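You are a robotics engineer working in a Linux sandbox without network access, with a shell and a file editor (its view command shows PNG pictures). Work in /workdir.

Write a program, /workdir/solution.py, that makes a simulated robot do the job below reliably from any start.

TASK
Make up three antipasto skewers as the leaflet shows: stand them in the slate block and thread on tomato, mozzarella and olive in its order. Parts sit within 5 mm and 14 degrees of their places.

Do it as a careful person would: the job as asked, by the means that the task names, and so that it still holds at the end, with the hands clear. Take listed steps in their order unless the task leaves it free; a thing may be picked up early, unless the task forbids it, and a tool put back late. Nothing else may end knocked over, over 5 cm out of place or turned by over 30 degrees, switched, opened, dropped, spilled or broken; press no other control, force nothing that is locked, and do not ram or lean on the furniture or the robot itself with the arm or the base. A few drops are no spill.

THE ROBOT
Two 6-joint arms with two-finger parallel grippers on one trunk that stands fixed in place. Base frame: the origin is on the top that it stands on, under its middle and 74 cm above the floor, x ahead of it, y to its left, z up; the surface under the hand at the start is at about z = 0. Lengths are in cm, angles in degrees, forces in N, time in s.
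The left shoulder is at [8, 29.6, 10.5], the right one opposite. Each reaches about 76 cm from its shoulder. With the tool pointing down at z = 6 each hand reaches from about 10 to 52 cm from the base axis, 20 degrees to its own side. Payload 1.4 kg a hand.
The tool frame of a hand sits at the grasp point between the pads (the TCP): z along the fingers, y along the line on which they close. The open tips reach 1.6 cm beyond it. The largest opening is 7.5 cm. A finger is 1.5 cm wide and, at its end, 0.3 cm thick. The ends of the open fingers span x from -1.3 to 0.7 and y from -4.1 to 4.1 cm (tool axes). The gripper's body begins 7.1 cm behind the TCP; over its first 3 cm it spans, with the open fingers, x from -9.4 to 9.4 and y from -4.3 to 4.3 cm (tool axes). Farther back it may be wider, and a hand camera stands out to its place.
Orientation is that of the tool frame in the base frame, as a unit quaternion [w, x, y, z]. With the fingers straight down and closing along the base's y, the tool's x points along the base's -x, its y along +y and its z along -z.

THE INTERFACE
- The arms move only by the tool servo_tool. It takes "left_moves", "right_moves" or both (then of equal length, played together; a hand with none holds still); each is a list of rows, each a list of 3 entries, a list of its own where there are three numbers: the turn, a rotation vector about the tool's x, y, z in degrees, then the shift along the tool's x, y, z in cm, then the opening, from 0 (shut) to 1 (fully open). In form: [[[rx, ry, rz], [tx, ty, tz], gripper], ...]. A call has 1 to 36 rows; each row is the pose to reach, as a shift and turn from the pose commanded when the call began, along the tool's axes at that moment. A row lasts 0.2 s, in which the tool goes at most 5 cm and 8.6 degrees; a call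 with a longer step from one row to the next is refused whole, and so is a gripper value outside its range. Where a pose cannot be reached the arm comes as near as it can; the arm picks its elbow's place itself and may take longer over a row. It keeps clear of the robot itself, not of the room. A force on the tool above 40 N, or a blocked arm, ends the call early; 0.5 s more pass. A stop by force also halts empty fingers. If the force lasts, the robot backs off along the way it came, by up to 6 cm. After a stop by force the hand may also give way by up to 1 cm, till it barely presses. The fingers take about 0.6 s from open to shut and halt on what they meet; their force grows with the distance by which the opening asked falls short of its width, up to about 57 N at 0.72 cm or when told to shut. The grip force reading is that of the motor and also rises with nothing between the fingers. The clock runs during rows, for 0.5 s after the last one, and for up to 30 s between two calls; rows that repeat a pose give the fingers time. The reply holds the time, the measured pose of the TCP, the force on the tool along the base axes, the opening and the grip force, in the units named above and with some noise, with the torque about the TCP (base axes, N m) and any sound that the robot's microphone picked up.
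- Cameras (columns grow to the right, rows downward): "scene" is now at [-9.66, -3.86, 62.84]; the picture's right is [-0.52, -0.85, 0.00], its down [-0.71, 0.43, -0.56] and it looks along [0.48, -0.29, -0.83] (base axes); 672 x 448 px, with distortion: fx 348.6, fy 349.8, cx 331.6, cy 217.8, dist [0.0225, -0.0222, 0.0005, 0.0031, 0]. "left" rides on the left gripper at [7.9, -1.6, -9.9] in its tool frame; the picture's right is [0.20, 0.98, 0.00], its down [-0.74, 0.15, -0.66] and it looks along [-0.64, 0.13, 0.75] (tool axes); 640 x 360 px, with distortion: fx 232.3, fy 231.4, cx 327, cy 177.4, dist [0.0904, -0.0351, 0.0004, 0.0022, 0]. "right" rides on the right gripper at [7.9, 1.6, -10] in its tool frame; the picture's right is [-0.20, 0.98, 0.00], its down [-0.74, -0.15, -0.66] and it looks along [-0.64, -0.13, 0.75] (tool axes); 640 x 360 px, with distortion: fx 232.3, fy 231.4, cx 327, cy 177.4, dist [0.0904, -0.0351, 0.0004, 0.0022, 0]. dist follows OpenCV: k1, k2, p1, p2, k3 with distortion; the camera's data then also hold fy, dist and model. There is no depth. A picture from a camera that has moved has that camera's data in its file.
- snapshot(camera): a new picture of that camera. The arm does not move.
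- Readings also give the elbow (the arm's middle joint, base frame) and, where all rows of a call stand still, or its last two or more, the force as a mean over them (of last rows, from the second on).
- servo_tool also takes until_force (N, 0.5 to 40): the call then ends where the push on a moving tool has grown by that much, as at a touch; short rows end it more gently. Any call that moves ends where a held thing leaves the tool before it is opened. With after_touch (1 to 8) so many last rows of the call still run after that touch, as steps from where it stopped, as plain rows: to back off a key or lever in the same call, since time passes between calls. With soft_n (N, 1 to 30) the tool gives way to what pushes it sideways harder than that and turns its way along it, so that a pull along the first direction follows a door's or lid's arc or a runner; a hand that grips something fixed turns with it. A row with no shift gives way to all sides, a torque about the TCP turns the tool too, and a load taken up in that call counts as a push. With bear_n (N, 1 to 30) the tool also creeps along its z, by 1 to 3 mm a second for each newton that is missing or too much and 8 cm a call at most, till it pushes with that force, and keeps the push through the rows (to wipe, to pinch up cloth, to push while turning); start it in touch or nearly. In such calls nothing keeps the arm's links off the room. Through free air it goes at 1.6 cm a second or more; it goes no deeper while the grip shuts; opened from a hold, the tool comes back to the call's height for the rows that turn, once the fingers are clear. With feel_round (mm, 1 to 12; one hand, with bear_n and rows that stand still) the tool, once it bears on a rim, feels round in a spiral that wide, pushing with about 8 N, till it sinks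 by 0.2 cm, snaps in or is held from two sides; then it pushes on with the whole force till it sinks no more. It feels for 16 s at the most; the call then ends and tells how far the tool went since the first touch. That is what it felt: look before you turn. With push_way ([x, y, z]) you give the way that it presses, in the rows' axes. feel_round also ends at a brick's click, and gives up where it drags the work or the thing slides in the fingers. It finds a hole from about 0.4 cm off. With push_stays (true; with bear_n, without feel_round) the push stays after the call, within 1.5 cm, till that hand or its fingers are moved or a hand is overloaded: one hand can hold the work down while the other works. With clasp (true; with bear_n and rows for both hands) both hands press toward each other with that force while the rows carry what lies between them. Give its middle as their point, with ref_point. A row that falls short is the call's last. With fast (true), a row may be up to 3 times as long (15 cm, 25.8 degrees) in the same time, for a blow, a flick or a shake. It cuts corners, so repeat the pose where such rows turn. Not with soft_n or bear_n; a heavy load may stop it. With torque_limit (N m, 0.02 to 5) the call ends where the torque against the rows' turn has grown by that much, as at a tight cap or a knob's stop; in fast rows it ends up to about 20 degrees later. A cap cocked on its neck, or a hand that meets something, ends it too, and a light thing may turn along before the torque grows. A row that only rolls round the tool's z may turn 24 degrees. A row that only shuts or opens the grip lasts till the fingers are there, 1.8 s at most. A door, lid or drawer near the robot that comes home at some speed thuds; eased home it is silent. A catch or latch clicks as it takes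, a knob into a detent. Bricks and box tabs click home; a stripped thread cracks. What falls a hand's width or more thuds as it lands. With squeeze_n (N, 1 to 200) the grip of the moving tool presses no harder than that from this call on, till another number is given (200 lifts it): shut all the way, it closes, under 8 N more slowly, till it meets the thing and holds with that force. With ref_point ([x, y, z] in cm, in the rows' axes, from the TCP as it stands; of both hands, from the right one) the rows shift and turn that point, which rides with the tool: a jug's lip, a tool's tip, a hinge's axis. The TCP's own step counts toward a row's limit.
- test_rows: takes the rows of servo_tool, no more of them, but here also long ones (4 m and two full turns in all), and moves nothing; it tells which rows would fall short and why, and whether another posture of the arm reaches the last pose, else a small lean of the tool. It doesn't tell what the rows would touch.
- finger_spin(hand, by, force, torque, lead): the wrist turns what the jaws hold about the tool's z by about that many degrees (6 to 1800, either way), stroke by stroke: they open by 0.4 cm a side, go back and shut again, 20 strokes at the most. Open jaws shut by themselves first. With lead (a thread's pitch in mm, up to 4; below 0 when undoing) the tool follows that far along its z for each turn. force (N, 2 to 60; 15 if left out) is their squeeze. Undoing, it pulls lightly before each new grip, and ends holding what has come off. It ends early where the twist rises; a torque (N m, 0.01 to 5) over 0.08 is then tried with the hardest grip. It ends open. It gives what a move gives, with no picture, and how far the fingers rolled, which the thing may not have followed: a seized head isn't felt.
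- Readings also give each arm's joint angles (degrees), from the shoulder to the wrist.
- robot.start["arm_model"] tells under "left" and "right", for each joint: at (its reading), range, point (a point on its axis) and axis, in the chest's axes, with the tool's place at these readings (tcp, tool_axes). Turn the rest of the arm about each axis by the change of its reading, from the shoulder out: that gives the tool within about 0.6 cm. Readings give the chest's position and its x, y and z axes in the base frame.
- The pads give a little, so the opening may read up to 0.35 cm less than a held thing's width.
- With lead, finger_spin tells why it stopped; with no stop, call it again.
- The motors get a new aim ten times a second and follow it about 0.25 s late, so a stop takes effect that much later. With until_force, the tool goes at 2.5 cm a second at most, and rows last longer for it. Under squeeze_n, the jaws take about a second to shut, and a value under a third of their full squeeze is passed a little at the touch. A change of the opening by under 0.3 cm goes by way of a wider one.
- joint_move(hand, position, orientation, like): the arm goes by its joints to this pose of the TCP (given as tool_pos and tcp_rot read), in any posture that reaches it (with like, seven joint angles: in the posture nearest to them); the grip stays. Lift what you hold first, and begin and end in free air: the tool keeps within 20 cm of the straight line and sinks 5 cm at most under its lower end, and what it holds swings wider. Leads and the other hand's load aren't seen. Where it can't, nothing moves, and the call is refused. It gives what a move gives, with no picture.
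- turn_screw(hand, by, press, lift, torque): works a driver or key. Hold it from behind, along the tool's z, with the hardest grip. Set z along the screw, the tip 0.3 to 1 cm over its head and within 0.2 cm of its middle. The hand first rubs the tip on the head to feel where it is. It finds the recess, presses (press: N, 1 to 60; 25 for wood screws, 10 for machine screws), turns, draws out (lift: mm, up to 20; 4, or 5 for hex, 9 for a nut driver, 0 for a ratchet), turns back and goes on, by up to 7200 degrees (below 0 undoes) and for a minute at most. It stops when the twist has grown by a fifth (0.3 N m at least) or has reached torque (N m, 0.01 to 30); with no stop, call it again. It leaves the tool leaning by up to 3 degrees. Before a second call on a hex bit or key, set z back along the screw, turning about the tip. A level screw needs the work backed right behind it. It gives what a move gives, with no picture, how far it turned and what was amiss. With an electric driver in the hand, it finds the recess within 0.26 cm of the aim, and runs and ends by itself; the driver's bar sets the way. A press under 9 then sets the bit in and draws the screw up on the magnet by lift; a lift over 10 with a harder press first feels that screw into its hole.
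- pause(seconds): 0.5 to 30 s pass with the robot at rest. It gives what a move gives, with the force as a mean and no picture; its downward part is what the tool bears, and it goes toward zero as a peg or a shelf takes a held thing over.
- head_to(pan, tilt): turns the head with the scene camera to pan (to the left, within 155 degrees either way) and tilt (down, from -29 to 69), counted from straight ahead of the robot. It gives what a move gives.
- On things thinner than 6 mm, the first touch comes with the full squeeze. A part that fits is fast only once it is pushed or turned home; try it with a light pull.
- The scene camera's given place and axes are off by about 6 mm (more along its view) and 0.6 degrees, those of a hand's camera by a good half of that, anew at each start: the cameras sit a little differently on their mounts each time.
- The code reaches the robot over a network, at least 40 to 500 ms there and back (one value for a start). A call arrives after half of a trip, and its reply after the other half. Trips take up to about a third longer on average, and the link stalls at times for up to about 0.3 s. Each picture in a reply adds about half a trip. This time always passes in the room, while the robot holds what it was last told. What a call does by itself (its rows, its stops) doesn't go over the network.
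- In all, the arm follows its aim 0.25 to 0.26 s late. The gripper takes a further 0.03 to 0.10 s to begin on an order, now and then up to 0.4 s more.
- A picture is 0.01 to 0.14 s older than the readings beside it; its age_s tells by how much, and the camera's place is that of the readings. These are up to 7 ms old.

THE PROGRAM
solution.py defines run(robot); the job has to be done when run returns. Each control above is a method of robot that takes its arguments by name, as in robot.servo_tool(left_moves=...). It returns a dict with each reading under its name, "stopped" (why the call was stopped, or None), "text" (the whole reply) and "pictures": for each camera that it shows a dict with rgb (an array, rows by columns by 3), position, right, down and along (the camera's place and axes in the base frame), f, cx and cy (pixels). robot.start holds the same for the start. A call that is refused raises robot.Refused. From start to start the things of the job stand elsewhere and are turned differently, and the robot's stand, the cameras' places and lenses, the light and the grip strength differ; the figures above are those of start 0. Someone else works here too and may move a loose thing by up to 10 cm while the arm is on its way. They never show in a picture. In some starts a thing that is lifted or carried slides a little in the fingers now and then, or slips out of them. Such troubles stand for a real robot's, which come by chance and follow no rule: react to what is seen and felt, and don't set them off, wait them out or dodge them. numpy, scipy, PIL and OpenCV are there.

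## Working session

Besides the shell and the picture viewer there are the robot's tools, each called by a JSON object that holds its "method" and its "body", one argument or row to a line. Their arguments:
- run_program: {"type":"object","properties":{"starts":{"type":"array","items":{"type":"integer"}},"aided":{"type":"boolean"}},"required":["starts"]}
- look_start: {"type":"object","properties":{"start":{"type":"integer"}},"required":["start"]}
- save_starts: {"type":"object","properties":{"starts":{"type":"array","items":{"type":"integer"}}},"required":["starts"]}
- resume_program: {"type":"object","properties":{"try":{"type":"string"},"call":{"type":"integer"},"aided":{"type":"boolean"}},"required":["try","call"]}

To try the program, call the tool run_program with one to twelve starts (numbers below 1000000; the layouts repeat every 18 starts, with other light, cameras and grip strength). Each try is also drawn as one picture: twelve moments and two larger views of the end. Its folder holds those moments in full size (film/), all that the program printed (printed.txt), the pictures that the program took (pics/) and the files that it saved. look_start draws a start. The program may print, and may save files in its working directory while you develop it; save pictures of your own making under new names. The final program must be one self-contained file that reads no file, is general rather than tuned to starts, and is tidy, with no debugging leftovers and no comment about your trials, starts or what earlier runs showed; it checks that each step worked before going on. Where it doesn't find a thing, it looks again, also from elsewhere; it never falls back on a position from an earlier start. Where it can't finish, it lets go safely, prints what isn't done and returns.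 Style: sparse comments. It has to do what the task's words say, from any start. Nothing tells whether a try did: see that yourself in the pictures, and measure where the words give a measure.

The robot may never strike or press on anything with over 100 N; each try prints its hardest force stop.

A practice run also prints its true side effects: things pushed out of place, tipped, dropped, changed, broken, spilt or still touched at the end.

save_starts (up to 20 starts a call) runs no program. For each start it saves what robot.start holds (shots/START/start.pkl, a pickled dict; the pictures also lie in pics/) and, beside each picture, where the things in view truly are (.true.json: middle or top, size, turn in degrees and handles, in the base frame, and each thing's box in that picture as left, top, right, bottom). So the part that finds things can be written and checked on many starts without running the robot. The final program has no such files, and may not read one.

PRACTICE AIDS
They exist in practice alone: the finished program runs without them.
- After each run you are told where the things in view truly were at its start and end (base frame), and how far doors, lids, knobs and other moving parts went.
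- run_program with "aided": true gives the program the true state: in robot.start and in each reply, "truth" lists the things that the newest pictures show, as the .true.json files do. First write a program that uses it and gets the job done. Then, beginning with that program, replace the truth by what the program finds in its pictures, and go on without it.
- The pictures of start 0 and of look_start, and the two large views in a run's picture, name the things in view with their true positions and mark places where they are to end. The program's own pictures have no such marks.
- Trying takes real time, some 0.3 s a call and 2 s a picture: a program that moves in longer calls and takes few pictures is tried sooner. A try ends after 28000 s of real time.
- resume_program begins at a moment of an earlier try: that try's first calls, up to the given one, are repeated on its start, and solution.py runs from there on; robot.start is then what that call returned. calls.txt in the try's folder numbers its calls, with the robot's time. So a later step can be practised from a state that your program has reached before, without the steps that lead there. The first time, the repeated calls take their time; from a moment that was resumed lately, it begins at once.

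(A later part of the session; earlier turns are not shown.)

```bash
cd /workdir && cat dev/p4_arm.py dev/p5_world.py
```

```text
# ---------------------------------------------------------------- the arms

UPPER_ARM, FOREARM, WRIST, ELBOW_KINK = 26.4, 25.22, 7.4, 13.76
TCP_OFFSET = np.array([4.4, 0.0, 16.64])
# Finger sections in the tool frame: z, x of the back edge, x of the front edge, thickness.
FINGER = ((1.6, -0.7, 0.7, 0.3), (0.9, -1.3, 0.7, 0.4), (0.0, -2.0, 0.7, 0.55), (-1.1, -2.8, 0.8, 0.8),
          (-2.5, -3.9, 0.8, 1.3), (-4.0, -5.3, 0.9, 1.9), (-5.3, -7.0, 0.9, 2.3), (-6.3, -9.4, 1.0, 2.4))
FULL_OPENING = 7.5
# Joint friction is repeatable if each joint always arrives from the same side, over this much.
RUN_UP = np.array([1.1, 1.7, 1.7, -1.7, -1.8, 1.7])
# What is calibrated: joint offsets, sag, the camera's shift and turn on its mount, backlash.
CAL_SPREAD = np.array([0.7, 1, 1.5, 1.5, 3, 4] + [0.5] * 3 + [0.25] * 3 + [0.35] * 3 + [0.12] * 6)


def forward(q, base):
    """TCP position, tool rotation and the points shoulder, elbow, wrist and hand pivot."""
    q = np.asarray(q, float)
    Z = about(2, q[..., 0])
    shoulder = base + 2 * Z[..., 0]
    elbow = shoulder + UPPER_ARM * (Z @ about(1, q[..., 1]))[..., 2]
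    wrist = elbow + FOREARM * (Z @ about(1, q[..., 1] + q[..., 2] - ELBOW_KINK))[..., 2]
    A = Z @ about(1, q[..., 1:4].sum(-1) - 180)
    pivot = wrist - WRIST * A[..., 2]
    R = A @ about(0, q[..., 4]) @ DOWN @ about(2, q[..., 5])
    return pivot + R @ TCP_OFFSET, R, (shoulder, elbow, wrist, pivot)


def inverse(p, R, base):
    """Joint angles for a tool pose; out of reach, the elbow comes out straight."""
    pivot = p - R @ TCP_OFFSET - base
    q1 = heading(pivot)
    L = np.swapaxes(about(2, q1), -1, -2) @ R
    lean = np.arctan2(L[..., 0, 2], -L[..., 2, 2])
    q5 = np.degrees(np.arcsin(np.clip(L[..., 1, 2], -1, 1)))
    r = norm(pivot[..., :2]) - 2 - WRIST * np.sin(lean)
    h = pivot[..., 2] + WRIST * np.cos(lean)
    bend = np.arccos(np.clip((r * r + h * h - UPPER_ARM ** 2 - FOREARM ** 2) / (2 * UPPER_ARM * FOREARM), -1, 1))
    q2 = np.degrees(np.arctan2(r, h) - np.arctan2(FOREARM * np.sin(bend), UPPER_ARM + FOREARM * np.cos(bend)))
    q3 = np.degrees(bend) + ELBOW_KINK
    M = np.swapaxes(about(1, -np.degrees(lean)) @ about(0, q5) @ DOWN, -1, -2) @ L
    return np.stack([q1, q2, q3, 180 - np.degrees(lean) - q2 - q3, q5, heading(M[..., 0])], -1)


def joint_error(q, cal):
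    """True joint angles less the read ones: offsets, backlash, and sag under gravity."""
    error = np.broadcast_to(cal[:6] + cal[15:21], np.shape(q)).copy()
    hand = np.sin(np.radians(q[..., 1:4].sum(-1)))
    error[..., 1] += cal[6] * (np.sin(np.radians(q[..., 1])) + 0.5 * hand)
    error[..., 2] += cal[7] * hand
    error[..., 3] += cal[8] * hand
    return error


class Arm:
    def __init__(self, robot, side):
        self.robot, self.side = robot, side
        start = robot.start
        model = start["arm_model"][side]
        self.base = np.round(start["chest position"], 1) + [*model["point"][0][:2], model["point"][1][2]]
        low, high = model["range"][0]
        first = sorted(np.array([low, high]) * model["axis"][0][2])
        self.low = np.array([first[0] + 5, -80, 21, -82, -80, -113])
        self.high = np.array([first[1] - 5, 110, 168, 85, 80, 113])
        self.read(start)
        self.aim = Pose(*forward(self.q, self.base)[:2])
        self.opening = self.width
        self.mount = self.aim.inv() @ View(start["pictures"][side]).pose
        self.cal = np.zeros(len(CAL_SPREAD))
        self.lag = 0.2 * RUN_UP
        self.load = np.zeros((0, 4))
        self.synced = True

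    def read(self, reply):
        w, x, y, z = reply[self.side + "_tcp_rot"]
        R = Rotation.from_quat([x, y, z, w]).as_matrix()
        self.q = inverse(np.array(reply[self.side + "_tool_pos"], float), R, self.base)
        self.width = reply[self.side + "_gripper_width"]
        self.force = np.array(reply[self.side + "_wrist_force"], float)

    def tool(self, q=None, cal=None):
        q, cal = self.q if q is None else q, self.cal if cal is None else cal
        return Pose(*forward(q + joint_error(q, cal), self.base)[:2])

    def eye(self, cal=None):
        return self.mount.nudged((self.cal if cal is None else cal)[9:15])

    def solve(self, p, R):
        true = inverse(np.asarray(p, float), R, self.base)
        return true - joint_error(true - self.cal[:6], self.cal)

    def reach(self, p, R):
        """Like solve, but the tool leans outward as far as the wrist or the reach makes it."""
        for _ in range(40):
            q = self.solve(p, R)
            if q[3] < self.high[3] + 1.5 and q[2] > self.low[2] - 3:
                break
            R = turn(about(2, q[0]) @ [0, -1.5, 0]) @ R
        return np.clip(q, self.low - 3, self.high + 1.5)

    def allows(self, q):
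        return np.all((q >= self.low) & (q <= self.high), -1)

    def hand_balls(self, width, laden):
        """Rows of x, y, z, radius and the room wanted around each ball, in the tool frame."""
        balls = []
        for z, back, front, thick in FINGER:
            r = thick / 2
            for x in np.linspace(back + r, front - r, 2 + int((front - back) / 2.2)):
                z_in = min(z, 1.6 - r) if z > -6 else z - 0.9
                balls += [(x, s * (width / 2 + r), z_in, r, 0.3 + 0.12 * (1.6 - z)) for s in (-1, 1)]
        balls += [(x, y, -7.9, 1.2, 1.0) for x in np.linspace(-8.2, -0.2, 5) for y in (-3.1, -1, 1, 3.1)]
        balls += [(-4.4, 0, z, 3.3, 1.5) for z in (-11, -14)]
        lens = self.mount.p - 0.8 * self.mount.R[:, 2]
        balls += [(*lens, 1.8, 1.2)] + [(x, lens[1] * x / 8, -11.6, 0.8, 1.2) for x in (0, 2, 4, 6)]
        return np.array(balls + [(*b, 0.8) for b in self.load if laden])

    def body(self, q, width, laden=True):
        """Balls that cover the arm at the joint angles q: centres, radii, wanted room; the last
        nine are the arm's links."""
        q = np.atleast_2d(q)
        p, R, (shoulder, elbow, wrist, pivot) = forward(q + joint_error(q, self.cal), self.base)
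        hand = self.hand_balls(width, laden)
        links = [pivot, wrist] + [wrist + t * (elbow - wrist) + UP for t in (0.25, 0.5, 0.75)]
        links += [elbow + t * (shoulder - elbow) for t in (0, 0.25, 0.5, 0.75)]
        centres = np.concatenate([np.einsum("nij,mj->nmi", R, hand[:, :3]) + p[:, None], np.stack(links, 1)], 1)
        return (centres, np.r_[hand[:, 3], 5, 4.5, 4.5, 4.5, 5, 6, 5, 4.2, 4.2],
                np.r_[hand[:, 4], [2.0] * 9], (shoulder, elbow))

    def rods(self):
        centres, radii, _, _ = self.body(self.q, self.width)
        foot = self.base * [1, 1, 0]
        return [(c, c, r + 0.6) for c, r in zip(centres[0], radii)] + [(foot + 2 * UP, self.base + 2 * UP, 5.0)]

    def plate(self):
        return box_corners([-4.5, -11, 0], [4.5, 11, 0]) + self.base * [1, 1, 0]

    def hide_hand(self, view, tool):
        for s in (-1, 1):
            for sections in (FINGER[:4], FINGER[3:7]):
                view.hide(tool([[x, s * (self.width / 2 + t), z] for z, back, front, thick in sections
                                for x in (back, front + 0.1) for t in (-0.02, thick)]), 3)
            view.hide(tool(box_corners([-8, s * self.width / 2, -7], [1, s * (self.width / 2 + 2.4), -5.2])), 6)
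        view.hide(tool(box_corners([-9, -5, -9], [1.2, 5, -6.3])), 5)

    def rows(self, path, opening):
        p, R, _ = forward(np.array(path), self.base)
        grip = float(np.clip(opening / FULL_OPENING, 0, 1))
        return [[turn_of(self.aim.R.T @ r).tolist(), self.aim.local(x).tolist(), grip] for x, r in zip(p, R)]

    def commanded(self):
        return inverse(self.aim.p, self.aim.R, self.base)

    def play(self, path, opening=None, **options):
        """Runs one row for each set of joint angles; gives the reason if it was stopped."""
        self.opening = self.opening if opening is None else opening
        for k in range(0, len(path), 22):
            part = path[k:k + 22]
            reply = self.robot.servo_tool(**{self.side + "_moves": self.rows(part, self.opening)}, **options)
            self.read(reply)
            self.aim = Pose(*forward(part[-1], self.base)[:2])
            off = Pose(*forward(self.q, self.base)[:2])
            astray = norm(off.p - self.aim.p) > 1.8 or norm(turn_of(off.R.T @ self.aim.R)) > 5
            if reply["stopped"] or astray or "bear_n" in options:
                self.aim, self.synced = off, False
                return reply["stopped"] or ("fell short" if astray else None)
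        return None

    def steps(self, points, pace=4.0, start=None):
        """The joint path through these points, cut into rows of at most pace cm."""
        path = [self.commanded() if start is None else start]
        for q in points:
            fine = np.linspace(path[-1], q, 9)
            p, R, _ = forward(fine, self.base)
            spin = np.degrees(Rotation.from_matrix(np.swapaxes(R[:-1], 1, 2) @ R[1:]).magnitude())
            n = int(np.ceil(8 * max(norm(np.diff(p, axis=0)).max() / pace, spin.max() / 7.5, 1e-3)))
            path += list(np.linspace(path[-1], q, n + 1)[1:])
        return path[1:]

    def glide(self, points, pace=4.0, **options):
        return self.play(self.steps(points, pace), **options)

    def straight(self, by, pace=1.5, **options):
        tool, n = self.tool(self.commanded()), int(np.ceil(norm(by) / pace))
        points = [self.reach(tool.p + t * by, tool.R) for t in np.linspace(0, 1, n + 1)[1:]]
        return self.glide(points, pace + 0.2, **options)

    def grip(self, opening, **options):
        return self.play([self.commanded()] * 2, opening, **options)

    def sync(self):
        """Makes the robot's commanded pose known again after a stop, by a tiny absolute move."""
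        if not self.synced:
            x, y, z, w = Rotation.from_matrix(self.aim.R).as_quat()
            try:
                self.read(self.robot.joint_move(hand=self.side, position=self.aim.p.tolist(),
                                                orientation=[w, x, y, z]))
                self.synced = True
            except self.robot.Refused:
                pass

    def settle(self, pose, point=np.zeros(3), within=0.06, tries=4):
        """Brings the tool to a pose exactly, judged by a point that rides with it."""
        self.sync()
        goal = self.solve(pose.p, pose.R)
        for _ in range(tries):
            q = goal + self.lag
            first = self.steps([q - RUN_UP], 2.5)
            stopped = self.play(first + [q - t * RUN_UP for t in (1, 0.75, 0.5, 0.25, 0)])
            if stopped:
                return stopped
            self.lag = np.clip(self.lag + 0.7 * (goal - self.q), -1.5, 1.5)
            miss = self.tool()(point) - pose(point)
            if norm(miss[:2]) < within and abs(miss[2]) < 0.2:
                break
        return None

    def look(self):
        view = View(self.robot.snapshot(camera=self.side)["pictures"][self.side])
        read = view.pose @ self.mount.inv()
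        self.q = inverse(read.p, read.R, self.base)
        view.pose = self.tool() @ self.eye()
        self.hide_hand(view, self.tool())
        return view


# ---------------------------------------------------------------- what is in the way

WORK_RADIUS = 52.0
HOPELESS = -5.0
HEAD_POST = np.array([0.0, 0, 4]), np.array([-13.0, 0, 60])


class Setback(Exception):
    """A step that did not work."""


def box_distance(points, size):
    d = np.abs(points - [0, 0, size[2] / 2]) - np.array(size) / 2
    return norm(np.maximum(d, 0)) + np.minimum(d.max(-1), 0)


def rod_distance(points, a, b):
    run, d = b - a, points - a
    t = np.clip(np.sum(d * run, -1) / (np.sum(run * run, -1) + 1e-9), 0, 1)
    return norm(d - t[..., None] * run)


def leaflet_distance(points):
    a, _, _, d = LEAFLET_FACE
    front = (points - a) @ unit(np.cross([1.0, 0, 0], d - a))
    back = (points - d) @ unit(np.cross(d - LEAFLET_FOOT[3], [1.0, 0, 0]))
    profile = np.maximum(np.maximum(front, back), points[..., 2] - d[2]) - 0.3
    side = np.abs(points[..., 0]) - abs(d[0])
    return np.hypot(np.maximum(profile, 0), np.maximum(side, 0)) + np.minimum(np.maximum(profile, side), 0)


class Piece:
    """A piece of food by its centre and bore, or a skewer by its handle's end and its pin."""

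    def __init__(self, kind, point, axis=UP, doubt=0.0, on=None):
        self.kind, self.point, self.axis = kind, np.array(point, float), unit(axis)
        self.doubt, self.on = doubt, on
        self.view, self.looks, self.failures = None, 0, 0

    def along(self, distance):
        return self.point + np.multiply.outer(distance, self.axis)

    def seen_from(self, pose):
        return Piece(self.kind, pose.local(self.point), self.axis @ pose.R)

    def edges(self, eye):
        if self.kind == "skewer":
            return handle_edges(self.point, self.axis, eye, max(BLOCKS[self.on][2] - self.point[2], 0) if self.on else 0)
        return food_edges(self.kind, self.point, self.axis, eye)

    def pixels(self, view, scale):
        """The outline in a view, scaled about its middle."""
        rim = view.project(self.edges(view.pose.p)[0])
        return rim.mean(0) + scale * (rim - rim.mean(0))

    def fitted(self, view, shift, swivel=0.01, slide=0.01, pivot=None, reaches=(7, 5, 3, 2, 2)):
        """The piece as a view shows it, and the fit. It may have shifted by so much, swivelled
        about the pivot and slid along its axis; edges may seem a little off all round."""
        pivot = self.point if pivot is None else pivot
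        view = view.seeking(self.kind, self.pixels(view, 0.6))

        def moved(x):
            M = turn(x[3:6])
            return Piece(self.kind, pivot + M @ (self.along(x[6]) - pivot) + x[:3], M @ self.axis, on=self.on)

        def outline(x):
            uv, normal = view.outline(*moved(x).edges(view.pose.p))
            normal *= np.sign(np.sum(normal * (uv - uv.mean(0)), 1))[:, None]
            return uv + x[7] * normal, normal

        spread = np.r_[np.broadcast_to(shift, 3), [swivel] * 3, slide, 0.01 if self.kind == "skewer" else 0.35]
        fit = Fit(view, outline, np.zeros(8), spread, reaches)
        return moved(fit.x), fit

    def rods(self):
        if self.kind != "skewer":
            return [(self.point, self.point, max(SHAPES[self.kind][0], SHAPES[self.kind][2]))]
        return [(self.along(HANDLE_RADIUS), self.along(HANDLE_LENGTH), HANDLE_RADIUS),
                (self.point, self.along(SKEWER_LENGTH), 0.5)]


class Table:
    def __init__(self):
        self.plans, self.pieces, self.rods = {}, [], []

    def pose(self, name):
        return Pose.flat(*self.plans[name])

    def place(self, name, plan):
        """Gives a block a new plan; what stands in it goes along."""
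        move = Pose.flat(*plan) @ self.pose(name).inv()
        for piece in self.pieces:
            if piece.on == name:
                piece.point, piece.axis = move(piece.point), move.R @ piece.axis
        self.plans[name] = plan

    def loose(self, kind):
        return [p for p in self.pieces if p.kind == kind and p.on != "slate"]

    def hull(self, name):
        if name == "leaflet":
            return self.pose(name)(np.r_[LEAFLET_FACE, LEAFLET_FOOT])
        x, y, z = BLOCKS[name]
        return self.pose(name)(box_corners([-x / 2, -y / 2, 0], [x / 2, y / 2, z]))

    def food_at(self, view, kind, uv):
        """The piece that best explains a blob: standing or lying, on the table or on a block."""
        found = []
        for axis in (UP, *about(2, np.arange(0, 180, 45.0))[:, :, 0]):
            for level in (0.0, BOARD[2], HOLDER[2], SLATE[2]):
                point = view.on_level(uv, level + half_height(kind, axis))
                if any(self.level(p) == level for p in ring(point, 1.5, 8)[0]):
                    piece, fit = Piece(kind, point, axis).fitted(view, [1, 1, 0.2], reaches=(5, 3, 2, 2))
                    doubt = fit.surprise ** 2 + 2 * (self.level(piece.point) != level) + 2 * (axis[2] == 0)
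                    found.append((fit.count - doubt, piece, fit))
            _, piece, fit = max(found, key=lambda f: f[0])
            if kind != "olive" or fit.share > 0.9:
                break
        inside, outside = piece.pixels(view, 0.6), piece.pixels(view, 1.5)
        if (fit.count >= 14 and fit.share > 0.5 and view.share(inside, kind) > 0.5
                and view.share(outside, kind) < 0.35 and view.share(outside, "table", "wood", "slate") > 0.5):
            return piece.point

    def take_stock(self, view, reach):
        """Brings the list of loose food within this reach of the camera up to date with a view."""
        source = view
        view = view.without([rod for p in self.pieces if p.on for rod in p.rods()],
                            [self.hull(name) for name in ("leaflet", "holder") if name in self.plans])
        for kind in SHAPES:
            known = self.loose(kind)
            found = [self.food_at(view, kind, uv) for uv in food_blobs(view, kind, reach)]
            found = [p for p in found if p is not None and norm(p - self.pose("slate").p) < WORK_RADIUS]
            errors = [0.012 * d @ d / max(d[2], 1) if norm(d) > 23 else 0.25 for d in (view.pose.p - p for p in found)]
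            pairs = sorted(itertools.product(range(len(known)), range(len(found))),
                           key=lambda k: norm((known[k[0]].point - found[k[1]])[:2]))
            old, new = set(range(len(known))), set(range(len(found)))
            for i, j in pairs:
                piece, point, error = known[i], found[j], errors[j]
                if i in old and j in new and norm((piece.point - point)[:2]) < 1.5 + 1.5 * max(error, piece.doubt):
                    old.remove(i), new.remove(j)
                    piece.view = source
                    if error < 1.3 * piece.doubt or norm(piece.point - point) > 0.5 + 2 * error:
                        piece.point, piece.doubt = point, error
            self.pieces += [Piece(kind, found[j], UP, errors[j]) for j in new]
            for piece in (known[i] for i in old):
                spot = piece.pixels(view, 0.7)
                if (norm(piece.point - view.pose.p) < reach and view.shows(spot).all()
                        and view.share(spot, "table", "wood", "slate") > 0.75):
                    self.pieces.remove(piece)

    def level(self, point):
        """Height of the surface at a place."""
        for name, size in BLOCKS.items():
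            if name in self.plans and np.all(np.abs(self.pose(name).local(point)[:2]) < np.array(size[:2]) / 2):
                return size[2]
        return 0.0

    def distance(self, points, skip=()):
        near = points[..., 2].copy()
        for name, size in BLOCKS.items():
            if name in self.plans:
                near = np.minimum(near, box_distance(self.pose(name).local(points), size))
        if "leaflet" in self.plans:
            near = np.minimum(near, leaflet_distance(self.pose("leaflet").local(points)))
        for a, b, r in self.rods + [rod for p in self.pieces if p not in skip for rod in p.rods()]:
            near = np.minimum(near, rod_distance(points, a, b) - r)
        return near


class Mover:
    """Plans and runs an arm's moves among the things on the table."""

    def __init__(self, arm, other, table):
        self.arm, self.other, self.table = arm, other, table
        self.random = np.random.default_rng(0)

    def room(self, q, width=None, skip=()):
        """For each set of joint angles, the least clearance as a share of the wanted one: of the
        hand as it is, or of the empty hand with this opening."""
        arm = self.arm
        centres, radii, wanted, (shoulder, elbow) = arm.body(q, width or max(arm.opening, arm.width), laden=not width)
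        near = np.minimum(self.table.distance(centres, skip), rod_distance(centres, *HEAD_POST) - 2.5)
        near = np.minimum(near, rod_distance(centres, np.zeros(3), 6 * UP) - 5.4)
        balls, sizes, _, _ = self.other.body(self.other.q, self.other.width)
        hand = balls[0, :-9]
        for ball, size in [*zip(balls[0, -9:], sizes[-9:]), *zip(hand[::5], sizes[:-9:5] + 2.5)]:
            near = np.minimum(near, norm(centres - ball) - size)
        own = np.minimum(rod_distance(centres, arm.base * [1, 1, 0], arm.base) - 4.5,
                         rod_distance(centres, shoulder[:, None], elbow[:, None]) - 3.5)
        own = np.minimum(own, box_distance(centres - arm.base * [1, 1, 0], (7.5, 20.5, 1.6)))
        near[:, :-8] = np.minimum(near, own)[:, :-8]
        return np.where(arm.allows(np.atleast_2d(q)), 0, -9) + ((near - radii) / wanted).min(1)

    def raised(self, q, by):
        tool = self.arm.tool(q)
        return np.clip(self.arm.reach(tool.p + by * UP, tool.R), self.arm.low, self.arm.high)

    def detours(self, start, goal):
        yield []
        step = self.arm.tool(goal).p[2] - self.arm.tool(start).p[2]
        for h in (2, 5, 9, 14, 20):
            first, last = self.raised(start, h + max(step, 0)), self.raised(goal, h + max(-step, 0))
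            yield from ([first], [last], [first, last])
        for k in range(260):
            points = [self.raised(q, self.random.uniform(0, 16)) for q in (start, goal)]
            points.insert(1, self.raised((start + goal) / 2, self.random.uniform(5, 25)))
            spread = np.outer([0.3, 1, 0.3], [10, 15, 15, 15, 15, 15]) * (0.5 + k / 130)
            yield list(np.clip(points + self.random.normal(0, spread), self.arm.low + 1, self.arm.high - 1))

    def route(self, goal, skip=()):
        """Points of a way to the goal that nowhere comes closer to things than its ends have to."""
        arm = self.arm
        start = np.clip(arm.commanded(), arm.low, arm.high)
        best, found = -0.5, None
        for k, points in enumerate(self.detours(start, goal)):
            path = np.array([start] + arm.steps(points + [goal], 1.3, start))
            room = self.room(np.clip(path, arm.low, arm.high), skip=skip)
            gone = np.r_[0, np.cumsum(norm(np.diff(forward(path, arm.base)[0], axis=0)))]
            wanted = np.minimum(np.minimum(room[0] + gone / 10, room[-1] + (gone[-1] - gone) / 10), 2)
            margin = ((room - wanted) / np.maximum(wanted, 0.6)).min()
            if margin > best:
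                best, found = margin, points + [goal]
            if best > -0.15 - k / 1000:
                break
        return found

    def choose(self, R, worth, *stations):
        """Of these attitudes the worthiest, by its index, in which the tool gets to its place at each
        station in turn without the robot meeting itself. None if there is none."""
        arm = self.arm
        for _ in range(16):
            k = worth.argmax()
            if worth[k] < HOPELESS:
                break
            first, *rest = (arm.solve(places[k], R[k]) for places in stations)
            way = self.route(first)
            if way is not None:
                way = arm.steps(way)
                way = way[::-max(len(way) // 12, 1)][::-1] + [q + t * RUN_UP for q in rest for t in (-1, 0.7)]
                text = arm.robot.test_rows(**{arm.side + "_moves": arm.rows(way, arm.opening)})["text"]
                if "fall short" not in text:
                    return k
                note("    test", text)
            like = Rotation.from_matrix(R @ R[k].T).magnitude() / 0.3 + norm(stations[0] - stations[0][k]) / 10
            worth = worth - 0.6 * np.exp(-like ** 2)
            worth[k] = 2 * HOPELESS
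        return None

    def travel(self, goal, skip=()):
        arm = self.arm
        points = self.route(goal, skip)
        if points is None:
            raise Setback("no free way for the arm")
        arm.sync()
        path = []
        for q in points:
            path += arm.steps([q], 3.0, path[-1] if path else None) + [q]
        stopped = arm.play(path)
        if stopped:
            raise Setback("the arm was stopped on its way: " + stopped)
```

```bash
cd /workdir && cat dev/p6_eye.py dev/xbase.py dev/build.py tmp/ed.py tmp/sum.py
```

```text
# ---------------------------------------------------------------- measuring with the hand camera

class Eye:
    """Keeps the arm's calibration and the places of slate and holder up to date, picture by picture."""

    MARKERS = ("slate", "holder")

    def __init__(self, arm, table):
        self.arm, self.table = arm, table
        self.n = len(CAL_SPREAD)
        self.cov = np.diag(np.r_[CAL_SPREAD, np.zeros(6)] ** 2)
        self.cov[self.n:, self.n:] = np.kron([[1, 0.8], [0.8, 1]], 0.8 ** 2 * np.eye(3))
        self.locked = set()

    def span(self, name):
        k = self.n + 3 * self.MARKERS.index(name)
        return slice(k, k + 3)

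    def forgetting(self, span, spread):
        cov = self.cov.copy()
        cov[span, :] = cov[:, span] = 0
        cov[span, span] = np.diag(np.square(spread))
        return cov

    def camera(self, x):
        return self.arm.tool(cal=x[:self.n]) @ self.arm.eye(x[:self.n])

    def state(self):
        return np.concatenate([self.arm.cal] + [self.table.plans[name] for name in self.MARKERS])

    def fit(self, view, name, cov, start=None):
        mean = self.state()
        points, tangents = edges_of(name, (mean if start is None else start)[self.span(name)], view)

        def outline(x):
            pose = Pose.flat(*x[self.span(name)])
            return view.at(self.camera(x)).outline(pose(points), tangents @ pose.R.T)

        return Fit(view, outline, mean, cov, (5, 3, 2, 2) if start is None else (8, 6, 4, 3, 2, 2), start)

    def rough(self, view, name, plan, cov):
        """The state that brings a marker to where the view shows it."""
        corners = box_corners(*np.outer([-0.5, 0.5], BLOCKS[name]) + [0, 0, BLOCKS[name][2] / 2])[1::2]
        uv, x, root = view.project(Pose.flat(*plan)(corners)), self.state(), np.linalg.cholesky(cov)

        def misses(e):
            y = x + root @ e
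            return np.r_[e, (view.at(self.camera(y)).project(Pose.flat(*y[self.span(name)])(corners)) - uv).ravel() / 4]

        return x + root @ least_squares(misses, np.zeros(len(x)), max_nfev=6).x

    def search(self, view, name):
        """Fits of a marker from where its colour shows: as it stood, and then as if it had been moved."""
        old = self.table.plans[name]
        plan, score = find_block([view], BLOCKS[name], COLOURS[name], norm(GRID - old[:2]) < 14 + BLOCKS[name][0] / 2)
        yaw = old[2] + wrap(plan[2] - old[2], 180)
        for cov in (self.cov, self.forgetting(self.span(name), [5, 5, 15])) if score > 0.25 else ():
            for slide in ((0, 0), (-1.5, 0), (1.5, 0), (0, -1), (0, 1), (-3, 0), (3, 0), (-5, 0), (5, 0)):
                fit = self.fit(view, name, cov, self.rough(view, name, np.r_[Pose.flat(*plan)([*slide, 0])[:2], yaw], cov))
                if fit.surprise < 5 and fit.count > (30 if cov is self.cov else 60):
                    yield fit

    def sight(self, view, name):
        """Corrects the state by a marker. Tells whether it matched, or None if too little of it shows."""
        view.pose = self.camera(self.state())
        fit = self.fit(view, name, self.cov)
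        if fit.seen > 30 and fit.share < 0.88:
            for other in self.search(view, name):
                fit = max(fit, other, key=lambda f: f.merit)
                if fit.share > 0.88:
                    break
            note("      searched", name, fit.seen, fit.count, fit.x[self.span(name)] - self.table.plans[name])
        note("    sight", name, fit.seen, fit.count, round(fit.surprise, 1)) if fit.seen else None
        if fit.count >= (10 if name in self.locked else 60) and fit.share > 0.78 and fit.surprise < 7:
            self.arm.cal, self.cov = fit.x[:self.n], (fit.cov + fit.cov.T) / 2
            self.locked.add(name)
            for each in self.MARKERS:
                self.table.place(each, fit.x[self.span(each)])
            return True
        return False if fit.seen >= 20 and fit.share < 0.5 else None

    def look(self, held=None):
        arm = self.arm
        arm.cal[15:] = 0
        self.cov = self.forgetting(slice(15, 21), CAL_SPREAD[15:])
        self.cov[:6, :6] += np.eye(6) * 0.02 ** 2
        view = arm.look()
        things = self.table.pieces + ([held.seen_from(arm.tool().inv())] if held else [])
        clear = view.without([rod for thing in things for rod in thing.rods()])
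        view.sighted = {name: self.sight(clear, name) for name in self.MARKERS}
        view.pose = self.camera(self.state())
        return view


import pickle, traceback, time
np.set_printoptions(precision=2, suppress=True, linewidth=200, legacy="1.25")
OUT = open("out.txt", "w"); KEEP = []; TRUTHS = []
def note(*a):
    print(SPY.n, *a, file=OUT, flush=True)
def keep(tag, view, **k):
    KEEP.append(dict(tag=tag, n=SPY.n, shot=SPY.shots, pose=(view.pose.p, view.pose.R), truth=SPY.truth, hidden=np.packbits(view.hidden > 0), **{a: copy.deepcopy(b) for a, b in k.items()}))
class Spy:
    shots = 0
    def __init__(s, r):
        s.r, s.start, s.Refused, s.n, s.truth, s.last = r, r.start, r.Refused, 0, r.start.get("truth"), None
    def __getattr__(s, name):
        def call(**k):
            s.n += 1; s.shots += name == 'snapshot'
            res = getattr(s.r, name)(**k)
            s.truth = res.get("truth") or s.truth
            if name != "snapshot": s.last = res
            else: TRUTHS.append((s.n, s.truth))
            if res.get("stopped") and "as was asked" not in res["stopped"]: note("   CALL", name, "stopped:", res["stopped"])
            if "sound" in res.get("text", "") or "heard" in res.get("text", ""): note("   SOUND", [l for l in res["text"].split("\n") if "sound" in l or "heard" in l])
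            return res
        return call
def true_things(name=None):
    t = SPY.truth or []; t = t["things"] if isinstance(t, dict) else t
    return [x for x in t if name is None or name in x["name"]]
def true_near(name, p):
    L = [t for t in true_things(name) if "tub" not in t["name"] and "jar" not in t["name"]]
    if not L: return None
    t = min(L, key=lambda t: norm(np.array(t["centre"]) - p))
    return np.array(t["centre"]), t["tilt"]
def true_offset(kind, seen, target, view):
    if kind == "skewer" or not true_things("skewer") or not true_near(kind, seen.point): return ""
    f, tilt = true_near(kind, seen.point); s, _ = true_near("skewer", np.r_[target[:2], 7.7])
    F = about(2, heading(seen.point - view.pose.p)); d = f - s - 6.7 * UP; mine = seen.point - np.r_[target[:2], 14.4]
    return "TRUE off", (d @ F), "err", (mine - d) @ F, tilt
def audit(table):
    if not SPY.truth: return
    out = []
    for name in table.plans:
        t = true_things(name)
        if t: out.append((name, table.plans[name][:2] - t[0]["centre"][:2], round(wrap(table.plans[name][2] - t[0]["yaw"], 90), 1)))
    bad = [(p.kind, p.point, p.point - true_near(p.kind, p.point)[0]) for p in table.pieces if not p.on and p.kind != "skewer" and true_near(p.kind, p.point) and norm(p.point - true_near(p.kind, p.point)[0]) > 1.2]
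    note("      audit", *["%s %s %s" % o for o in out], [len(table.loose(k)) for k in SHAPES])
def run(robot):
    global SPY
    SPY = Spy(robot)
    t0 = time.process_time()
    try:
        Job(SPY).run()
    except Exception:
        note(traceback.format_exc())
    note("cpu", time.process_time() - t0, "pictures", SPY.shots)
    pickle.dump(KEEP, open("keep.pkl", "wb")); pickle.dump(TRUTHS, open("truths.pkl", "wb"))
import sys,glob
parts=sorted(glob.glob('/workdir/dev/p[0-9]_*.py'))+['/workdir/dev/'+a for a in sys.argv[1:]]
open('/workdir/solution.py','w').write(''.join(open(f).read() for f in parts))
class F:
    def __init__(s,p): s.p='/workdir/dev/'+p; s.s=open(s.p).read()
    def sub(s,a,b):
        assert s.s.count(a)==1,(a,s.s.count(a)); s.s=s.s.replace(a,b); return s
    def block(s,a,b,new):
        assert s.s.count(a)==1,(a,s.s.count(a))
        i=s.s.index(a); j=s.s.index(b,i+1) if b else len(s.s); s.s=s.s[:i]+new+s.s[j:]; return s
    def save(s): open(s.p,'w').write(s.s)
import sys,glob,re
for d in sorted(glob.glob('/workdir/runs/%s_start*'%sys.argv[1]),key=lambda s:int(s.split('start')[1])):
    L=open(d+'/out.txt').read().split('\n')
    print('==',d.split('/')[-1],'placed',sum('PLACED' in l for l in L),[l for l in L if ' cpu ' in l], 'aligns',sum(' align ' in l for l in L))
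    for i,l in enumerate(L):
        if re.search(r'SETBACK|SLID|CALL|SOUND|touched|parking|Error|Setback:|PLACED.*False|MOVED|TURNED| test |NOT ',l): print('   ',l[:int(sys.argv[2]) if len(sys.argv)>2 else 170])
```

```bash
cd /workdir && sed -n 1,290p dev/p7_job.py
```

```text
# ---------------------------------------------------------------- the job

FOLDED = np.array([-32.0, 92.0, 80.0])
YAWS = np.arange(-100, 101, 10.0)
PITCHES = np.arange(-45, 56, 5.0)
# Where a thing is to sit in the tool frame, and how far up a skewer is held.
PAD = np.array([-0.1, 0.0, 0.85])
SKEWER_HOLD = 8.6
# Offsets at which one try after the other seeks a hole or a pin.
PROBES = np.array([[0, 0, 0]] * 2 + list(about(2, np.arange(6) * 137.5)[:, :, 0]))


def opening_for(kind):
    return 3.0 if kind == "skewer" else 2 * SHAPES[kind][0] + 1.7


def lean_of(axis):
    """The pitch at which the tool holds this axis of its own frame upright."""
    return wrap(np.degrees(np.arctan2(-axis[..., 0], -axis[..., 2])), 180)


def resting(kind, axis):
    """The way a piece rests whose bore is about along this axis."""
    if abs(axis[2]) > 0.87:
        return UP
    return unit(axis * [1, 1, 0]) if kind == "olive" or abs(axis[2]) < 0.25 else axis


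def grid(*values):
    return (g.ravel() for g in np.meshgrid(*values))


class Job:
    def __init__(self, robot):
        self.robot = robot
        self.arms = [Arm(robot, side) for side in ("left", "right")]
        self.table = Table()
        self.arm = self.mover = self.eye = self.held = None
        self.stacks = [[] for _ in SLATE_HOLES]
        self.head_error = np.zeros(3)
        self.cleared = []
        self.offered = False

    # ---- looking

    def head_view(self, pan):
        self.robot.head_to(pan=float(pan), tilt=54)
        view = View(self.robot.snapshot(camera="scene")["pictures"]["scene"])
        view.pose = view.pose.shifted(self.head_error)
        post = [(np.zeros(3), 3 * UP, 6.5), (np.zeros(3), np.array([-9.0, 0, 40]), 3.0)]
        return view.without([rod for arm in self.arms for rod in arm.rods()] + post,
                            [arm.plate() for arm in self.arms])

    def find(self, name, views):
        table = self.table
        views = [v.without(hulls=[table.hull("leaflet")] if "leaflet" in table.plans else []) for v in views]
        if name == "leaflet":
            plan, score = find_leaflet(views)
        else:
            near = norm(GRID - table.plans["slate"][:2]) < 42 if name != "slate" else norm(GRID) < 70
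            plan, score = find_block(views, BLOCKS[name], COLOURS[name], near)
        fit = max((refine_plan(view, name, plan, 1.5) for view in views), key=lambda f: f.merit)
        note("find", name, plan, round(score, 2), fit.x, round(fit.share, 2), fit.count)
        if score > 0.45 and fit.share > 0.45:
            table.plans[name] = fit.x

    def swing_aside(self, by, pan=0):
        """Turns the folded working arm, so that the head sees what it hid."""
        arm = self.arm
        toward = heading(self.table.pose("slate").p - arm.base)
        self.mover.travel(np.r_[toward + by * -np.sign(arm.base[1]), FOLDED, 0, 0])
        return self.head_view(heading(self.table.pose("slate").p + [10, 0, 0]) + pan)

    def survey(self):
        table = self.table
        for arm in self.arms:
            q = arm.commanded()
            arm.glide([np.r_[q[0], q[1] - 20, q[2:]], np.r_[q[0], FOLDED, q[4:]]], 3.5)
        views = [self.head_view(pan) for pan in (0, 50, -50)]
        for name in ("leaflet", "slate"):
            self.find(name, views)
        if "slate" not in table.plans:
            raise Setback("the slate block was not found")
        self.arm, other = sorted(self.arms, key=lambda arm: norm(table.pose("slate").p - arm.base))
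        self.mover = Mover(self.arm, other, table)
        for by in (50, -50):
            views.append(self.swing_aside(by))
        for name in ("leaflet", "holder", "board"):
            table.plans.pop(name, None)
            self.find(name, views)
        if "holder" not in table.plans:
            raise Setback("the skewers were not found")
        table.pieces = [Piece("skewer", table.pose("holder")([x, 0, HOLDER_FLOOR]), on="holder") for x in HOLDER_HOLES]
        for view in views:
            table.take_stock(view, 125)
        self.eye = Eye(self.arm, table)

    def look(self, stock=False):
        view = self.eye.look(self.held)
        if stock:
            table = self.table
            clear = view.without([rod for p in table.pieces for rod in p.rods()])
            for name in set(table.plans) - set(Eye.MARKERS):
                fit = refine_plan(clear, name, table.plans[name], 0.5)
                if fit.count > 25 and fit.share > 0.7:
                    table.plans[name] = fit.x
            table.take_stock(view.without(self.in_hand().rods()) if self.held else view, 45)
            audit(table)
        return view

    def view_from(self, point, distance, yaw, pitch, stock=True):
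        """Brings the hand camera before a point, as nearly with this attitude as there is room."""
        arm = self.arm
        yaws, pitches, rows = grid(YAWS, np.arange(5, 56, 5.0), [-0.33, -0.55, -0.1])
        R = attitude(heading(point - arm.base) + yaws, pitches)
        places = point - np.einsum("nij,nj->ni", R, arm.mount(distance * unit(np.c_[0 * rows, rows, np.ones(len(rows))])))
        room = self.mover.room(arm.solve(places, R))
        worth = np.minimum(room, 2) - 9 * (room < 1) - np.hypot(yaws - yaw, pitches - pitch) / 100 - np.abs(rows + 0.33)
        k = self.mover.choose(R, worth, places)
        if k is None:
            raise Setback("there is no room to look")
        self.mover.travel(arm.solve(places[k], R[k]))
        return self.look(stock)

    def calibrate(self):
        table = self.table
        slate, holder = table.pose("slate").p, table.pose("holder").p
        views = [(slate, 34, 0, 15), (slate, 29, -55, 15), (slate, 29, 55, 15), ((slate + holder) / 2, 31, 0, 30)]
        good = 0
        for view in views + [(slate, 38, yaw, 25) for yaw in (30, -30, 70, -70)]:
            with contextlib.suppress(Setback):
                good += good < 4 and self.view_from(*view, stock=False).sighted["slate"] is True
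        if good < 2:
            raise Setback("the hand camera could not make out the slate")
        self.head_error = table.pose("slate").p - slate
        for name in set(table.plans) - set(Eye.MARKERS):
            table.plans[name] += self.head_error
        for piece in table.pieces:
            piece.point += self.head_error * (piece.on is None)
        audit(table)

    def examine(self, piece):
        """Looks at a piece from above, and from other sides till its bore shows."""
        for yaw, pitch in ((0, 12), (75, 25), (-75, 25), (40, 35), (-40, 35)):
            view = self.view_from(piece.point, 21, yaw, pitch)
            if piece not in self.table.pieces:
                raise Setback(f"the {piece.kind} is no longer where it was")
            axis, dark = find_bore(view, piece)
            note("examine", piece.kind, piece.view is view, piece.point, axis, round(dark, 2), true_near(piece.kind, piece.point))
            keep("examine", view, kind=piece.kind, point=piece.point, axis=axis)
            if piece.view is view and dark > 0.45:
                piece.axis = resting(piece.kind, axis)
                return
        raise Setback(f"the bore of the {piece.kind} could not be seen")

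    def is_there(self, view, piece, within):
        """Whether the view shows a piece at its place."""
        new, fit = piece.fitted(view, 0.15, reaches=(5, 3, 2, 2))
        coloured = piece.kind == "skewer" or view.share(piece.pixels(view, 0.5), piece.kind) > 0.5
        note("there", piece.kind, fit.count, round(fit.share, 2), coloured, new.point - piece.point, true_near(piece.kind, piece.point))
        keep("there", view, kind=piece.kind, point=new.point, axis=new.axis, on=piece.on)
        return coloured and fit.count >= 8 and fit.share > 0.75 and norm(new.point - piece.point) < within

    # ---- planning grasps

    def rooms(self, points, R, width, skip, back=(0,), up=()):
        """The least room of tool poses, also when drawn back along the fingers or lifted."""
        spots = [points - b * R[..., 2] + 0.3 * UP for b in back] + [points + u * UP for u in up]
        return np.min([self.mover.room(self.arm.solve(p, R), width, skip) for p in spots], 0)

    def grasp_point(self, piece):
        return piece.along(SKEWER_HOLD if piece.kind == "skewer" else 0.0)

    def grasp_room(self, piece, R):
        lift = (2.5, 5.5) if piece.kind == "skewer" else (2.5,)
        return self.rooms(self.grasp_point(piece) - R @ PAD, R, opening_for(piece.kind), [piece], (0, 1.5, 3.5, 7), lift)

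    def grasps(self, piece):
        """Tool attitudes for a piece, with their room, lean and worth."""
        out = heading(piece.point - self.arm.base)
        upright = abs(piece.axis[2]) > 0.87
        yaws, pitches = grid(YAWS if upright else wrap(heading(piece.axis) - out + np.array([0.0, 180])), PITCHES)
        R = attitude(out + yaws, pitches)
        room = self.grasp_room(piece, R)
        return R, room, lean_of(np.swapaxes(R, 1, 2) @ piece.axis), np.minimum(room, 1.2) - np.abs(yaws) / 250

    def seat(self, hole, kind):
        """Where the next piece comes to rest on a skewer, or the skewer in its hole."""
        stack = self.stacks[hole]
        if kind == "skewer":
            return Piece(kind, self.table.pose("slate")([SLATE_HOLES[hole], 0, SLATE_FLOOR]), on="slate")
        below = sum(2 * SHAPES[p.kind][2] for p in stack[1:])
        return Piece(kind, stack[0].along(HANDLE_LENGTH + below + SHAPES[kind][2]), on="slate")

    def release_height(self, hole, kind):
        """As low as a piece can be taken before the pin comes near the palm."""
        return max(self.seat(hole, kind).point[2] + 0.3, SLATE_FLOOR + SKEWER_LENGTH - 6.0)

    def deliveries(self, hole, kind, lean):
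        """Attitudes to bring a thing held with this lean to its place, their worth, and the tool's
        highest and lowest place there."""
        if kind == "skewer":
            point = self.seat(hole, kind).along(norm(self.held.point - PAD) if self.held else SKEWER_HOLD)
            up = (2.5, 5)
        else:
            tip = self.stacks[hole][0].along(SKEWER_LENGTH)
            point = np.r_[tip[:2], self.release_height(hole, kind)]
            up = tip[2] - point[2] + np.array([-2, 2, 4.5])
        R = attitude(heading(point - self.arm.base) + YAWS, np.full(len(YAWS), lean))
        low = point - R @ PAD
        room = self.rooms(low, R, opening_for(kind), self.stacks[hole], (0, 3, 6), up)
        return R, np.minimum(room, 1.5) - np.abs(YAWS) / 150 - 9 * (room < 0.6), low + up[-1] * UP, low

    def delivery(self, hole):
        R, *rest = self.deliveries(hole, self.held.kind, lean_of(self.held.axis))
        k = self.mover.choose(R, *rest)
        if k is None:
            raise Setback(f"the {self.held.kind} sits badly in the hand")
        return R[k]

    def direct_grasps(self, piece, hole):
        """Attitudes to take a piece straight to its place, and their worth."""
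        R, room, lean, worth = self.grasps(piece)
        worth -= np.abs(lean - 18) / 50
        worth[(room < 0.5) | (lean < 4) | (lean > 41) | (abs(piece.axis[2]) < 0.87)] = -9
        for step in set(np.round(lean[worth > HOPELESS] / 5)):
            worth[np.round(lean / 5) == step] += min(self.deliveries(hole, piece.kind, 5 * step)[1].max(), 1.0)
        return R, worth

    def moving_grasps(self, piece):
        """Attitudes to move a piece, if possible so that it can be stood up, and their worth."""
        R, room, lean, worth = self.grasps(piece)
        return R, worth + np.where((lean > -58) & (lean < 61), 2 - np.abs(lean - 10) / 60, 0) - 9 * (room < 0.25)

    def grasp(self, piece, R, worth):
        """The best of these attitudes that the robot agrees to, or None."""
        places = self.grasp_point(piece) - R @ PAD
        k = self.mover.choose(R, worth, places - 7 * R[..., 2], places)
        if k is not None:
            note("  grasp", piece.kind, piece.point, "lean", lean_of(piece.axis @ R[k]).round(), "pitch", lean_of(R[k][2]).round(), "yaw", wrap(heading(R[k][:, 1]) - 90 - heading(piece.point - self.arm.base)).round(), worth[k].round(2))
        return None if k is None else R[k]

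    def parking(self):
        """A free spot and a tool pose to set the held food down, standing if the hand can turn it so."""
        arm, table, held = self.arm, self.table, self.held
        spots = list(self.cleared)
        if "board" in table.plans:
            spots += list(table.pose("board")([[x, y, BOARD[2]] for x in (-6, 0, 6) for y in (-6, 0, 6)]))
        yaws, pitches = grid(YAWS[::2], PITCHES)
        tilt = np.degrees(np.arccos(np.abs(attitude(yaws, pitches) @ held.axis)[:, 2]))
        yaws, pitches, tilt = (v[(tilt < 17) | (tilt > 80)] for v in (yaws, pitches, tilt))
        options = []
        for spot in spots:
            R = attitude(heading(spot - arm.base) + yaws, pitches)
            places = spot + np.outer(half_height(held.kind, R @ held.axis), UP) - R @ held.point
            room = self.rooms(places, R, opening_for(held.kind), [], (0, 3, 7), (3,))
            free = min(norm(p.point - spot) for p in table.pieces)
            worth = (np.minimum(room, 1.2) - 12 * (room < 0.4) - 12 * (free < 4.5) + min(free, 8) / 10
                     + np.where(tilt < 17, 3 - tilt / 12, 0) - np.abs(yaws) / 250 - abs(norm(spot - arm.base) - 33) / 40)
            options.append((R, worth, places))
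        R, worth, places = joined(options)
        k = self.mover.choose(R, worth, places + 4 * UP, places)
        if k is None:
            raise Setback(f"there is no room to put the {held.kind} down")
        note("parking", worth[k].round(2), places[k], R[k] @ held.axis, held.axis)
        return Pose(places[k], R[k])

    # ---- handling

    def hold(self, piece):
        self.held = piece
        rods = piece.rods() if piece else []
        self.arm.load = np.array([[*p, r] for a, b, r in rods
                                  for p in np.linspace(a, b, 1 + int(norm(b - a)))]).reshape(-1, 4)

    def in_hand(self):
        return self.held.seen_from(self.arm.tool().inv())

    def feel(self):
        """Checks by the fingers' opening that the thing is still held."""
        kind = self.held.kind
        if self.arm.width < (0.07 if kind == "skewer" else SHAPES[kind][0]):
            self.hold(None)
            raise Setback(f"the {kind} is not in the hand")

    def regard(self, fresh=False):
        """Looks at the held thing and corrects where it sits in the hand."""
        self.feel()
```

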